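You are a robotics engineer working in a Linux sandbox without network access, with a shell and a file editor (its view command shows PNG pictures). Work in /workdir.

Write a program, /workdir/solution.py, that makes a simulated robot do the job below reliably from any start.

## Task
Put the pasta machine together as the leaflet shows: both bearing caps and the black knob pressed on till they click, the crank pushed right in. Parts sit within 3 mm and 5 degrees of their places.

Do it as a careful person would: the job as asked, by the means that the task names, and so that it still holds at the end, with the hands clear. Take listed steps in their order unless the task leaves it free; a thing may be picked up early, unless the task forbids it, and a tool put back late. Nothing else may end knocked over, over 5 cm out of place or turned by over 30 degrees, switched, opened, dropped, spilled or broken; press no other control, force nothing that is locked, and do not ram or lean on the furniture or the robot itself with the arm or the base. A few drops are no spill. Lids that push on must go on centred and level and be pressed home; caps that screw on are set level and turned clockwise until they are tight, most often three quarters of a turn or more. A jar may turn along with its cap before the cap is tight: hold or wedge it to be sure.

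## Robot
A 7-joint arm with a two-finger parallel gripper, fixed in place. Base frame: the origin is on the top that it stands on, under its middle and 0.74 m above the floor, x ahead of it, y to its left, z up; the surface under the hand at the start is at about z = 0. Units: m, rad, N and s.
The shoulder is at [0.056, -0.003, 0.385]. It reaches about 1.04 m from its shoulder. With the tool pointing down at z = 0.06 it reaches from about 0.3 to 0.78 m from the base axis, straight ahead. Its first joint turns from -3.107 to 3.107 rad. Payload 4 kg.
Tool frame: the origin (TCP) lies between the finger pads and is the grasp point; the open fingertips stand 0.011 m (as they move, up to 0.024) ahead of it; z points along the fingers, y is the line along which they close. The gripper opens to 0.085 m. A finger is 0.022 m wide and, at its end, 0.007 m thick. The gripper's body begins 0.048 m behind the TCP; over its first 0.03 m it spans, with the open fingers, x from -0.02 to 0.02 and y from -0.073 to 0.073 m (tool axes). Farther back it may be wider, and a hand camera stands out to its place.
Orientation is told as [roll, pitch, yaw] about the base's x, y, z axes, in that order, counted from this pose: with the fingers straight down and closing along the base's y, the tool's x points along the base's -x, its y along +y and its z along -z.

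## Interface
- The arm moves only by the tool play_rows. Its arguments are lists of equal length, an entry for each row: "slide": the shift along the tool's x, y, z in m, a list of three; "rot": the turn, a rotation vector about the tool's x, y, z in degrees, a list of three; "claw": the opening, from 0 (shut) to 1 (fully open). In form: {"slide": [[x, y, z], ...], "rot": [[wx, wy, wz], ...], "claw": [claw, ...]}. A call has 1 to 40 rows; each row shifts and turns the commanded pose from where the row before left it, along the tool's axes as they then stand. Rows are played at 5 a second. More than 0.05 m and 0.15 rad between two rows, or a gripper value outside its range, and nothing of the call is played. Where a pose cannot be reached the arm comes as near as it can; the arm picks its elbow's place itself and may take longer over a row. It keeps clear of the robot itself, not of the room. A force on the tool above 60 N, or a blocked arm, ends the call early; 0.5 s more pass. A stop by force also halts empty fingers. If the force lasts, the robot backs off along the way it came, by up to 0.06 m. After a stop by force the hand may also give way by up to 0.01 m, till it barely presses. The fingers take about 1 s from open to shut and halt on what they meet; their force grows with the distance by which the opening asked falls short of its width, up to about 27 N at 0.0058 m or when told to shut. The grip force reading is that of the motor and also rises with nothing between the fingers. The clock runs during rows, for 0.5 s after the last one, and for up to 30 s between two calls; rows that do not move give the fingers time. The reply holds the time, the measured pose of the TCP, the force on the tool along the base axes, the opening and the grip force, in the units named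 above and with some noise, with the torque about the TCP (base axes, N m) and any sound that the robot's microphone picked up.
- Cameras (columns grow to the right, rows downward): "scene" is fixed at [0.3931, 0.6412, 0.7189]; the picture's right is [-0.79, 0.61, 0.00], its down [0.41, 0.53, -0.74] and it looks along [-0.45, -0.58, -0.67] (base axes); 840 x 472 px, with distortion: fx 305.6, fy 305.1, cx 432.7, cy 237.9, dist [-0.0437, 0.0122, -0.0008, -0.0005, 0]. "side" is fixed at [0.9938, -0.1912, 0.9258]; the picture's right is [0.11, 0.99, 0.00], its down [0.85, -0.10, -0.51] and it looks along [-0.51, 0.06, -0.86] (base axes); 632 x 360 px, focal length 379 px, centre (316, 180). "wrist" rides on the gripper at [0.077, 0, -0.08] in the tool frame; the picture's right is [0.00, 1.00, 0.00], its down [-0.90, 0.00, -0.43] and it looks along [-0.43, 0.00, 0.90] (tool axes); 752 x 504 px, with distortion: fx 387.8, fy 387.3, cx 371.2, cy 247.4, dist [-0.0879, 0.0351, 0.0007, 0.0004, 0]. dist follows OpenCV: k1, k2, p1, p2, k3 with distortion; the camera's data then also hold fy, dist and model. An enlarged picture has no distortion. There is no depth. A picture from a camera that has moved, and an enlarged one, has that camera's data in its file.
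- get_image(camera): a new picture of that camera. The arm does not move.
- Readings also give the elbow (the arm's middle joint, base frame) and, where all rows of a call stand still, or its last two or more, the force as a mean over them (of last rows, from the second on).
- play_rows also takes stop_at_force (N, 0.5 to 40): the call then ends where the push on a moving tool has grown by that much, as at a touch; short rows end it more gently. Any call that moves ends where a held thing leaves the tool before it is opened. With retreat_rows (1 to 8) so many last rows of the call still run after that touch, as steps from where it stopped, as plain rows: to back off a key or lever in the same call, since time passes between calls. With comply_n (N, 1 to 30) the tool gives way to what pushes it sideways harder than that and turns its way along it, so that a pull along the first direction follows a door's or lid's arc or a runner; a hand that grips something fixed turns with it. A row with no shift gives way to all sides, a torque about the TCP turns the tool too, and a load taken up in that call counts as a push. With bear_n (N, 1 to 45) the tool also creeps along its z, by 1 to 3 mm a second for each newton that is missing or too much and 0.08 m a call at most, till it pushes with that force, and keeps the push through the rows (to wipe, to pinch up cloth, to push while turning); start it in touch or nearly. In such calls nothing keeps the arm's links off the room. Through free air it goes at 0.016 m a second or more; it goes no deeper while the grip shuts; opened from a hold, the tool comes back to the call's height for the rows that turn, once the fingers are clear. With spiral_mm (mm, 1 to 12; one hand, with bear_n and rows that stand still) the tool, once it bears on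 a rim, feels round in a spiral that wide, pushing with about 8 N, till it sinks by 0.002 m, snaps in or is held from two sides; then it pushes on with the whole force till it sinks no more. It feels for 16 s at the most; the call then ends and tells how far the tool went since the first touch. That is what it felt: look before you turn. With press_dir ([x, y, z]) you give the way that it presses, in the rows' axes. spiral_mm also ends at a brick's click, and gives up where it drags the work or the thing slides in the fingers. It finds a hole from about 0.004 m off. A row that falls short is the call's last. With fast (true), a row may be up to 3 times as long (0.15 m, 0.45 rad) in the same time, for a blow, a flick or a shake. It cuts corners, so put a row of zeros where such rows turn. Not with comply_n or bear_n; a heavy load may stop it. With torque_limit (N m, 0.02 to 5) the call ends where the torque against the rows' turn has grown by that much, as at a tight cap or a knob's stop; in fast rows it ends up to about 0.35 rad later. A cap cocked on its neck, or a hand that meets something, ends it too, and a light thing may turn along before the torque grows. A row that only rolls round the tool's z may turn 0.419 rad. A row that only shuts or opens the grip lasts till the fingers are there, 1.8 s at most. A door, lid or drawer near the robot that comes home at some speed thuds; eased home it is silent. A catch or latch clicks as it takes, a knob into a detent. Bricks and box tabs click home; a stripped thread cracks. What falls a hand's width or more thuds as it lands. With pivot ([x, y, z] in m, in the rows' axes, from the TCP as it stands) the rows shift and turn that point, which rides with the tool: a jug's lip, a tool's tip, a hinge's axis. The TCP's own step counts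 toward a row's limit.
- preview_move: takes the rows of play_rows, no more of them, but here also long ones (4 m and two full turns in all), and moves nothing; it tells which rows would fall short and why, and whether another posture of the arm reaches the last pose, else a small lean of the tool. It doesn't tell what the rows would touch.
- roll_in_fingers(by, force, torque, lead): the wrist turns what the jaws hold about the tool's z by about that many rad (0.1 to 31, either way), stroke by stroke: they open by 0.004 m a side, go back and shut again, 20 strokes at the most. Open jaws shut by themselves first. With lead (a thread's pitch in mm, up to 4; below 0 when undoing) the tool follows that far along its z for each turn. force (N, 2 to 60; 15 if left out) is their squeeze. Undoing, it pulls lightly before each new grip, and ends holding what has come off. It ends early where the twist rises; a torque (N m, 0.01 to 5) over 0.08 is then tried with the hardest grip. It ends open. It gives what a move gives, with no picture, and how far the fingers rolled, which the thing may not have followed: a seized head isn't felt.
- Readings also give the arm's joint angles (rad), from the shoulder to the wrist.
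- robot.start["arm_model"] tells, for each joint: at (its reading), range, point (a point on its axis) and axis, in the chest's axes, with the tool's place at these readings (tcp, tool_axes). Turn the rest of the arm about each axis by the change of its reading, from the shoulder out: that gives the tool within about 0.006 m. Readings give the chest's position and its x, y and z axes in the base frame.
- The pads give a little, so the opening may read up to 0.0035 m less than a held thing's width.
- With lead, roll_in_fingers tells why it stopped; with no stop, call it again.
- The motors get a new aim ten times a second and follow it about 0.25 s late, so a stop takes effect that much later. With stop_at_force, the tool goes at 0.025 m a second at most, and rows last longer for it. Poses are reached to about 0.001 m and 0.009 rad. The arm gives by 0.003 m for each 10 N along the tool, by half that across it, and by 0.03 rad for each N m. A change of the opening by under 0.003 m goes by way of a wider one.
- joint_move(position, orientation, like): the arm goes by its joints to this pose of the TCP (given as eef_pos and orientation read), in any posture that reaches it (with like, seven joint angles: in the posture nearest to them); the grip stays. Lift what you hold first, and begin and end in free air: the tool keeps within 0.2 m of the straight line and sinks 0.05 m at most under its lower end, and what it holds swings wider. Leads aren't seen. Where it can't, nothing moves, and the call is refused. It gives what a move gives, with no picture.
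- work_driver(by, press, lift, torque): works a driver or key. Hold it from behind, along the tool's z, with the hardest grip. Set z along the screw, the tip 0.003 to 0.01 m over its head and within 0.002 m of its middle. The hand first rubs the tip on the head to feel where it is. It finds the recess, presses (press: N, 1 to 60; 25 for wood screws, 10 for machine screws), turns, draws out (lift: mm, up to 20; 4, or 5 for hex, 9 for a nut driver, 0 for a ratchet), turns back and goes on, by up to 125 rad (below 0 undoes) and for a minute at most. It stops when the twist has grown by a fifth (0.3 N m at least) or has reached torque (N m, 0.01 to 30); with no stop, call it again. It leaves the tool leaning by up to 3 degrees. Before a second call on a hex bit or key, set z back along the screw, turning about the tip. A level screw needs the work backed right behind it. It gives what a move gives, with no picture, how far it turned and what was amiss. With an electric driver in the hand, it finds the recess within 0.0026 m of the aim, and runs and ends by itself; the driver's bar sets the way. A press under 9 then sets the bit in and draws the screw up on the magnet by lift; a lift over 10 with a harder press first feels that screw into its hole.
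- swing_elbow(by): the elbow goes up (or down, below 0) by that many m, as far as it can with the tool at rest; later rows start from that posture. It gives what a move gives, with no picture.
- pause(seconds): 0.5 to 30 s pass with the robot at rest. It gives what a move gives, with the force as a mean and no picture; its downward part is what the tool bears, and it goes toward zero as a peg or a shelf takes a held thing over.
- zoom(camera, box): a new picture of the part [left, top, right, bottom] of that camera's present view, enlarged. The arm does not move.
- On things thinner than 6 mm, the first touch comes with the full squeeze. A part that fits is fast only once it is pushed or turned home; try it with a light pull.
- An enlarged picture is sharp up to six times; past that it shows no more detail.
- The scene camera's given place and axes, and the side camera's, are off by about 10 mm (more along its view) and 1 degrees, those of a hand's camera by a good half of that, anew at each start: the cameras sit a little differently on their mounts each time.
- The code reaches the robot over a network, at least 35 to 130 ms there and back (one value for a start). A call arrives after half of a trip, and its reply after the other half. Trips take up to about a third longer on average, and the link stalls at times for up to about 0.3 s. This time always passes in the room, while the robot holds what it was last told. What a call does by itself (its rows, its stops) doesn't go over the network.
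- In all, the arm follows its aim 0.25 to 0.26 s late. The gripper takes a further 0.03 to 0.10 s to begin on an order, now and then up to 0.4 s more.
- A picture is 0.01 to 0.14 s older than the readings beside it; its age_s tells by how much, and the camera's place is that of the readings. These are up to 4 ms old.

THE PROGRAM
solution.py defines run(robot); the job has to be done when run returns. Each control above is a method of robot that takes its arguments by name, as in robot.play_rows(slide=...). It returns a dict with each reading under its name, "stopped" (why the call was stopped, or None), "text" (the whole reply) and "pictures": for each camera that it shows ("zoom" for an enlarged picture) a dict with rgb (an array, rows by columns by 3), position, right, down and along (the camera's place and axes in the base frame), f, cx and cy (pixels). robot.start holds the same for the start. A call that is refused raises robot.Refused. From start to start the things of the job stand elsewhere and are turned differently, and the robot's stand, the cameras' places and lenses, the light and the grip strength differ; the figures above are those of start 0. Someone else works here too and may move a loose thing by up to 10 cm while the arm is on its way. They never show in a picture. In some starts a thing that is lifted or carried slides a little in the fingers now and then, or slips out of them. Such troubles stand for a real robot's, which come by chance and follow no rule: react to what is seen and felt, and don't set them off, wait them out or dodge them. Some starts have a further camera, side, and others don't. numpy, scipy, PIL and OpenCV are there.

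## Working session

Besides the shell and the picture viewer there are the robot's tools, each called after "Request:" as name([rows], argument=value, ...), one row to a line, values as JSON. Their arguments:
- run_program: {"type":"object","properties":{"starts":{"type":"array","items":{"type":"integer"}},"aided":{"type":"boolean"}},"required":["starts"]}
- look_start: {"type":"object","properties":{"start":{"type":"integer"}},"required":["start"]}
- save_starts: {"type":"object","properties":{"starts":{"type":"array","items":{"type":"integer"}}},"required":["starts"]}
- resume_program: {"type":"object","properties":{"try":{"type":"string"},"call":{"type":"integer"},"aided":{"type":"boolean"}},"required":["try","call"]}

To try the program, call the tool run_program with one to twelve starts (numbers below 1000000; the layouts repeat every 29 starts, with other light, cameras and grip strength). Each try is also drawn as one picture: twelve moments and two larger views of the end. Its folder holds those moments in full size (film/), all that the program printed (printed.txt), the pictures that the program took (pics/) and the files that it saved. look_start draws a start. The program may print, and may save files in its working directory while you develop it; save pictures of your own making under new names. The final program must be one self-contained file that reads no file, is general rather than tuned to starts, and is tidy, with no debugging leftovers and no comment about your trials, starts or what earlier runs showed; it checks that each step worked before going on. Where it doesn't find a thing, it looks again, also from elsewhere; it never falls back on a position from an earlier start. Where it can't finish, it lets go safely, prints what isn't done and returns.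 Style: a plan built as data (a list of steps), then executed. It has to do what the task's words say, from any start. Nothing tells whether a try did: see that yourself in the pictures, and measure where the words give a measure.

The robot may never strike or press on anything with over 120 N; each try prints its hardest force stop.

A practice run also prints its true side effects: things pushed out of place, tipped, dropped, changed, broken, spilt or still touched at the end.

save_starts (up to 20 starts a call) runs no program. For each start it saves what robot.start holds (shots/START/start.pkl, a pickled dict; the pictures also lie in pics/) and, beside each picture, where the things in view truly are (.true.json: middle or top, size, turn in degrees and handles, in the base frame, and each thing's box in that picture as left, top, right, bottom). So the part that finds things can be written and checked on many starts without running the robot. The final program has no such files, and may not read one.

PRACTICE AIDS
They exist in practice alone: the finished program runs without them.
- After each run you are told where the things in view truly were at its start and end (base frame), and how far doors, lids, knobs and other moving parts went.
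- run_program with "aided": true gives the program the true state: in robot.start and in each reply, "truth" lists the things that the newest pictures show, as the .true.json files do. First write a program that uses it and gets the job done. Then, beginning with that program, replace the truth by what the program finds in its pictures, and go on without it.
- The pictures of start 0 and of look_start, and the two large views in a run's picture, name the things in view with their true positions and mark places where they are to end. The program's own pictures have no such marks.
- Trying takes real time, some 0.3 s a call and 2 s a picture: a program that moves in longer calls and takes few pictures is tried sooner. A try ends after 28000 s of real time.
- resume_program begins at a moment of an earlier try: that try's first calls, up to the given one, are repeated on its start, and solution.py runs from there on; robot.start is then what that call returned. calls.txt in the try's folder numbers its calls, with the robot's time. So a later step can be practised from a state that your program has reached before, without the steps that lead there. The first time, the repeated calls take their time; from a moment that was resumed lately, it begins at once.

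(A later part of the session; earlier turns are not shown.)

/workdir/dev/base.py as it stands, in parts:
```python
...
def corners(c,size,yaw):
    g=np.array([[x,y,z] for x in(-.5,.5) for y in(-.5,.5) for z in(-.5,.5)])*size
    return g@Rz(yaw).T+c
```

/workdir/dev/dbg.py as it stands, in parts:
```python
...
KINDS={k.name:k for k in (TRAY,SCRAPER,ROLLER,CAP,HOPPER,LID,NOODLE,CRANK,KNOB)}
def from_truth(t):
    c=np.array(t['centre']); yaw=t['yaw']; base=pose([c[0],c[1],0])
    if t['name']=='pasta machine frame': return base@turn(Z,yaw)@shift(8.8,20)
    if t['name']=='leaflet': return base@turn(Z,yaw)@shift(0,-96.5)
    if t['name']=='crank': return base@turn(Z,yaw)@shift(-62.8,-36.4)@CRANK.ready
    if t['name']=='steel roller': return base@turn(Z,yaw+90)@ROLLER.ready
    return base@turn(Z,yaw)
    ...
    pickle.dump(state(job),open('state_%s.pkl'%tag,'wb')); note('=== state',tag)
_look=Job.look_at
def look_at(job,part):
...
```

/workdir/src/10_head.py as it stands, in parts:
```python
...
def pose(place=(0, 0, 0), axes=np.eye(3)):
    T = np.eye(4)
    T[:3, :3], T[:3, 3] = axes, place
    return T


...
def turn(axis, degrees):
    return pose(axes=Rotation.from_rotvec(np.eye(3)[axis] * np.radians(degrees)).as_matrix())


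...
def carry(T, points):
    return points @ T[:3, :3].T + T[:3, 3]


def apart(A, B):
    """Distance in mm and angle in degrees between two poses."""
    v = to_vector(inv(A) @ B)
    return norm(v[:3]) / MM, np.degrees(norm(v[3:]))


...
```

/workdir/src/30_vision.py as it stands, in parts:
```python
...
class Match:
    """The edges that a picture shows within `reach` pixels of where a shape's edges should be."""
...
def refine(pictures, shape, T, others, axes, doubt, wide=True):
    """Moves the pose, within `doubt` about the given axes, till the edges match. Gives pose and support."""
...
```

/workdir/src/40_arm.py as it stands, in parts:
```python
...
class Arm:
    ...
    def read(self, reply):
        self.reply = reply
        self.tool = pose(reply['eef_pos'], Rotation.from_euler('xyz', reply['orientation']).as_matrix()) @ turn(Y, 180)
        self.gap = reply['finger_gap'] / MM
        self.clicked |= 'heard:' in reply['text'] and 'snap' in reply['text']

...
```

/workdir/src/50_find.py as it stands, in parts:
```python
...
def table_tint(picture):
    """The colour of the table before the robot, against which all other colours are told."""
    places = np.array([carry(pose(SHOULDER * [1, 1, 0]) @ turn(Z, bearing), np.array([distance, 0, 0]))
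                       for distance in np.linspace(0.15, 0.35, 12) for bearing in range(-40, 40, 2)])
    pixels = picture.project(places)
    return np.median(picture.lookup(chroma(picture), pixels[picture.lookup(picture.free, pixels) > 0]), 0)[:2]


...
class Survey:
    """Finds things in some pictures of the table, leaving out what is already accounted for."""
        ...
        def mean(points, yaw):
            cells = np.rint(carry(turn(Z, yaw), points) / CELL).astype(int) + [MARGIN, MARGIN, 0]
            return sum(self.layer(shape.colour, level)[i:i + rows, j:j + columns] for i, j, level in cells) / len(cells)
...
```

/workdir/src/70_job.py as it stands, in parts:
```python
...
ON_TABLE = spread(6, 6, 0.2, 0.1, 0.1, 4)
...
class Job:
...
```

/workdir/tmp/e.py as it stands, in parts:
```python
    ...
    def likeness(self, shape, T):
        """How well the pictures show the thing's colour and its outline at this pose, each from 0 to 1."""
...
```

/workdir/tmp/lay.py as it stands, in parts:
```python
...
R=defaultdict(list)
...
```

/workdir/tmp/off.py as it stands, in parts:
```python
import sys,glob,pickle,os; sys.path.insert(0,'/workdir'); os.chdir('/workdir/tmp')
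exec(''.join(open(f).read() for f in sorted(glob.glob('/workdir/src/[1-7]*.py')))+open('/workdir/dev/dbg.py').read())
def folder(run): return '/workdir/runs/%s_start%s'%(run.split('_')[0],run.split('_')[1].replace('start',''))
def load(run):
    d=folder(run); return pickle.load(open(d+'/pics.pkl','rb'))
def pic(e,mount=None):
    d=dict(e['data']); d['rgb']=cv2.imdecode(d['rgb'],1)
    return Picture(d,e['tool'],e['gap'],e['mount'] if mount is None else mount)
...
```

```bash
cd /workdir && cat tmp/lay.py; python3 - <<'E'
import json,glob,numpy as np
np.set_printoptions(precision=3,suppress=True,linewidth=200)
allp={}
for s in range(29):
    T={}
    for f in glob.glob(f'shots/{s}/pics/*.true.json'):
        d=json.load(open(f))
        for t in (d if isinstance(d,list) else d.get('things',d)):
            T[(t['name'],round(t['centre'][0],2),round(t['centre'][1],2))]=t
    fr=[t for t in T.values() if t['name']=='pasta machine frame']
    if not fr: print(s,'no frame'); continue
    fr=fr[0]; y=np.radians(fr['yaw']); R=np.array([[np.cos(y),-np.sin(y)],[np.sin(y),np.cos(y)]]); o=np.array(fr['centre'][:2])+R@[0.0088,0.02]
    print(s,o,fr['yaw'],'shoulder in frame',R.T@([0.06,0]-o),len(T),[ (R.T@(np.array(t['centre'][:2])-o)) for t in T.values() if t['name']=='leaflet'])
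    for t in T.values(): allp.setdefault((t['name'],fr['yaw']>150 or fr['yaw']<-150),[]).append(R.T@(np.array(t['centre'][:2])-o))
for k,v in sorted(allp.items()):
    v=np.array(v); print(k,len(v),v.min(0),v.max(0))
E
```

```text
import sys; sys.path.insert(0,'tmp')
from truth import *
from collections import defaultdict
R=defaultdict(list)
for s in range(29):
    th=truth(s)
    fr=[t for t in th if t['name']=='pasta machine frame']
    if not fr: print(s,'no frame',[t['name'] for t in th]); fr=dict(centre=[0.455,-0.1725,0.058],yaw=135)
    else: fr=fr[0]
    a=np.radians(fr['yaw']); c,sn=np.cos(a),np.sin(a)
    M=np.array([[c,sn],[-sn,c]])
    for t in th:
        if 'centre' not in t: continue
        p=M@(np.array(t['centre'][:2])-fr['centre'][:2])-[0.0088,0.02]
        R[t['name']].append([*p,t['centre'][2],(t['yaw']-fr['yaw']+180)%360-180,t['tilt'],np.hypot(t['centre'][0]-0.06,t['centre'][1]),*t['size']])
np.set_printoptions(precision=3,suppress=True,linewidth=200)
for k,v in R.items():
    v=np.array(v); print(k,len(v)); print('  min',v.min(0)); print('  max',v.max(0)); print('  yaws',np.sort(v[:,3]).astype(int))
0 [ 0.435 -0.18 ] 135.0 shoulder in frame [0.392 0.138] 14 [array([-0.203,  0.261])]
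1 [ 0.435 -0.181] 135.0 shoulder in frame [0.393 0.137] 14 [array([-0.103,  0.313])]
2 [ 0.435 -0.18 ] 135.0 shoulder in frame [0.392 0.138] 14 []
3 [ 0.435 -0.181] 135.0 shoulder in frame [0.393 0.137] 13 []
4 [ 0.435 -0.18 ] 135.0 shoulder in frame [0.392 0.138] 13 []
5 [ 0.435 -0.181] 135.0 shoulder in frame [0.393 0.137] 13 []
6 [0.435 0.18 ] -180.0 shoulder in frame [0.375 0.18 ] 15 [array([-0.207,  0.312])]
7 no frame
8 [ 0.435 -0.18 ] 135.0 shoulder in frame [0.392 0.138] 13 []
9 [ 0.435 -0.181] 135.0 shoulder in frame [0.393 0.137] 13 []
10 [ 0.435 -0.18 ] 135.0 shoulder in frame [0.392 0.138] 13 []
11 [ 0.435 -0.18 ] 135.0 shoulder in frame [0.392 0.138] 14 [array([-0.128,  0.336])]
12 [ 0.435 -0.18 ] 135.0 shoulder in frame [0.392 0.138] 14 [array([-0.139,  0.315])]
13 [ 0.435 -0.18 ] 135.0 shoulder in frame [0.392 0.138] 14 [array([-0.232,  0.297])]
14 no frame
15 [ 0.435 -0.18 ] 135.0 shoulder in frame [0.392 0.138] 15 [array([-0.193,  0.314])]
16 [ 0.435 -0.181] 135.0 shoulder in frame [0.393 0.137] 13 []
17 [ 0.435 -0.18 ] 135.0 shoulder in frame [0.392 0.138] 14 [array([-0.237,  0.33 ])]
18 [ 0.435 -0.181] 135.0 shoulder in frame [0.393 0.137] 13 []
19 [ 0.435 -0.18 ] 135.0 shoulder in frame [0.392 0.138] 15 [array([-0.204,  0.348])]
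20 no frame
21 [ 0.435 -0.18 ] 135.0 shoulder in frame [0.392 0.138] 15 [array([-0.268,  0.31 ])]
22 no frame
23 [ 0.435 -0.18 ] 135.0 shoulder in frame [0.392 0.138] 13 []
24 [ 0.435 -0.18 ] 135.0 shoulder in frame [0.392 0.138] 13 []
25 no frame
26 no frame
27 [ 0.435 -0.181] 135.0 shoulder in frame [0.393 0.137] 15 [array([-0.2  ,  0.266])]
28 [ 0.471 -0.145] 135.0 shoulder in frame [0.393 0.188] 15 [array([-0.304,  0.274])]
('bearing cap', False) 44 [-0.069 -0.202] [ 0.146 -0.128]
('bearing cap', True) 2 [-0.035 -0.165] [ 0.083 -0.138]
('crank', False) 22 [0.104 0.121] [0.231 0.252]
('crank', True) 1 [0.149 0.205] [0.149 0.205]
('crumb tray', False) 22 [ 0.192 -0.189] [ 0.314 -0.152]
('crumb tray', True) 1 [ 0.224 -0.156] [ 0.224 -0.156]
('gap knob', False) 22 [-0.162 -0.197] [-0.064 -0.139]
('gap knob', True) 1 [-0.105 -0.176] [-0.105 -0.176]
('hopper', False) 22 [-0.323  0.091] [-0.173  0.175]
('hopper', True) 1 [-0.187  0.141] [-0.187  0.141]
('hopper lid', False) 22 [ 0.215 -0.085] [ 0.291 -0.052]
('hopper lid', True) 1 [ 0.313 -0.071] [ 0.313 -0.071]
('leaflet', False) 11 [-0.304  0.261] [-0.103  0.348]
('leaflet', True) 1 [-0.207  0.312] [-0.207  0.312]
('noodle attachment', False) 22 [0.241 0.003] [0.325 0.034]
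('noodle attachment', True) 1 [0.243 0.023] [0.243 0.023]
('pasta machine frame', False) 22 [-0.009 -0.02 ] [-0.009 -0.02 ]
('pasta machine frame', True) 1 [-0.009 -0.02 ] [-0.009 -0.02 ]
('roller rest', False) 6 [-0.325 -0.039] [-0.271 -0.004]
('roller rest', True) 1 [-0.257 -0.018] [-0.257 -0.018]
('scraper', False) 44 [-0.31  -0.207] [-0.147 -0.091]
('scraper', True) 2 [-0.258 -0.198] [-0.252 -0.131]
('steel roller', False) 44 [-0.326 -0.071] [-0.25   0.026]
('steel roller', True) 2 [-0.261 -0.047] [-0.252  0.012]
```

View /workdir/runs/019_start6/film.png

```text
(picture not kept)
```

```bash
cd /workdir && python3 - <<'E'
import re
s=open('dev/dbg.py').read()
s=s[:s.index('_look=Job.look_at')]
s=s.replace('CRANK.ready','CRANK.rests[0]').replace('ROLLER.ready','ROLLER.rests[0]')
open('dev/dbg.py','w').write(s)
E
cat > tmp/g1.py <<'E'
from off import *
rng=np.random.default_rng(1)
def backing(p,shape,T):
    m=Match(p,shape,T,[],4); w=m.worth[:,None]*(m.pull@T[:3,:2])**2
    return m.support,(m.hit@w/w.sum(0)).min()
pos={};neg={}
for s in sys.argv[1:]:
    L=load('019_%s'%s); tint=table_tint(pic(L[0]))
    for e in L[12:]:
        if e['held'] or e['gap']<80 or e['tool'][2,3]>0.16: continue
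        c=[t for t in e['truth'] if t['name'] in KINDS and t['foot_top_z'][0]<0.009 and norm(np.array(t['centre'][:2])-e['tool'][:2,3])<0.05]
        if not c: continue
        t=min(c,key=lambda t:norm(np.array(t['centre'][:2])-e['tool'][:2,3])); k=KINDS[t['name']]; T0=from_truth(t); p=pic(e); sv=Survey([p],tint,[])
        ax=pose(carry(T0,k.shape.corners.mean(0)))
        T,_=refine([p],k.shape,T0,[],ax,ON_TABLE)
        pos.setdefault(k.name,[]).append((*backing(p,k.shape,T),*sv.likeness(k.shape,T)))
        for j in range(4):
            a=rng.uniform(0,6.28) if j else np.arctan2(T0[1,0],T0[0,0]); d=rng.uniform(0.015,0.06)
            D=pose([d*np.cos(a),d*np.sin(a),0]); U=D@ax@turn(Z,rng.normal()*(8 if j else 0))@inv(ax)@T0
            try:
                U,_=refine([p],k.shape,U,[],D@ax,ON_TABLE)
                if apart(U,T)[0]>4: neg.setdefault(k.name,[]).append((*backing(p,k.shape,U),*sv.likeness(k.shape,U)))
            except Trouble: pass
for k in pos:
    print('%-18s'%k,len(pos[k]),'pos min',np.min(pos[k],0),'neg max',np.max(neg[k],0),'neg 90%',np.quantile(neg[k],0.9,axis=0))
E
cd tmp && time python3 g1.py 0 7 2 4 5 6; grep -h " local " ../runs/019_*/log.txt | awk '{print $NF}' | sort -n | tr '\n' ' '
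```

```text
crumb tray         12 pos min [0.83 0.72 1.   0.76] neg max [0.86 0.73 0.99 0.87] neg 90% [0.76 0.28 0.87 0.74]
scraper            28 pos min [0.62 0.59 0.97 0.94] neg max [0.62 0.55 1.   0.83] neg 90% [0.52 0.33 0.9  0.72]
steel roller       24 pos min [0.88 0.88 0.99 0.88] neg max [0.77 0.62 0.98 0.78] neg 90% [0.69 0.45 0.89 0.7 ]
bearing cap        24 pos min [0.84 0.8  0.75 0.86] neg max [0.46 0.39 0.88 0.51] neg 90% [0.37 0.26 0.38 0.38]
hopper             12 pos min [0.9  0.86 0.62 0.92] neg max [0.71 0.38 0.78 0.74] neg 90% [0.54 0.27 0.55 0.61]
hopper lid         12 pos min [0.92 0.76 0.54 0.92] neg max [0.7  0.42 1.   0.81] neg 90% [0.55 0.22 0.87 0.65]
noodle attachment  12 pos min [0.7  0.6  0.08 0.9 ] neg max [0.74 0.7  0.33 0.9 ] neg 90% [0.68 0.56 0.06 0.85]
crank              11 pos min [0.24 0.18 0.06 0.25] neg max [0.59 0.49 0.4  0.62] neg 90% [0.46 0.34 0.34 0.46]
gap knob           4 pos min [0.95 0.91 1.   0.96] neg max [0.43 0.43 0.9  0.41] neg 90% [0.4  0.32 0.19 0.38]
0.60 0.69 0.74 0.75 0.78 0.79 0.81 0.81 0.83 0.84 0.85 0.85 0.86 0.87 0.87 0.87 0.87 0.87 0.88 0.88 0.88 0.89 0.89 0.89 0.89 0.89 0.90 0.90 0.90 0.90 0.91 0.91 0.91 0.92 0.92 0.92 0.92 0.92 0.92 0.92 0.93 0.93 0.93 0.93 0.93 0.93 0.93 0.94 0.94 0.94 0.95 0.95 0.95 0.95 0.95 0.96 0.96 0.96 0.97 0.97 0.97 0.98 0.98 0.99 0.99 0.99 1.00 1.00 
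real	0m30.838s
user	0m30.546s
sys	0m0.286s
```

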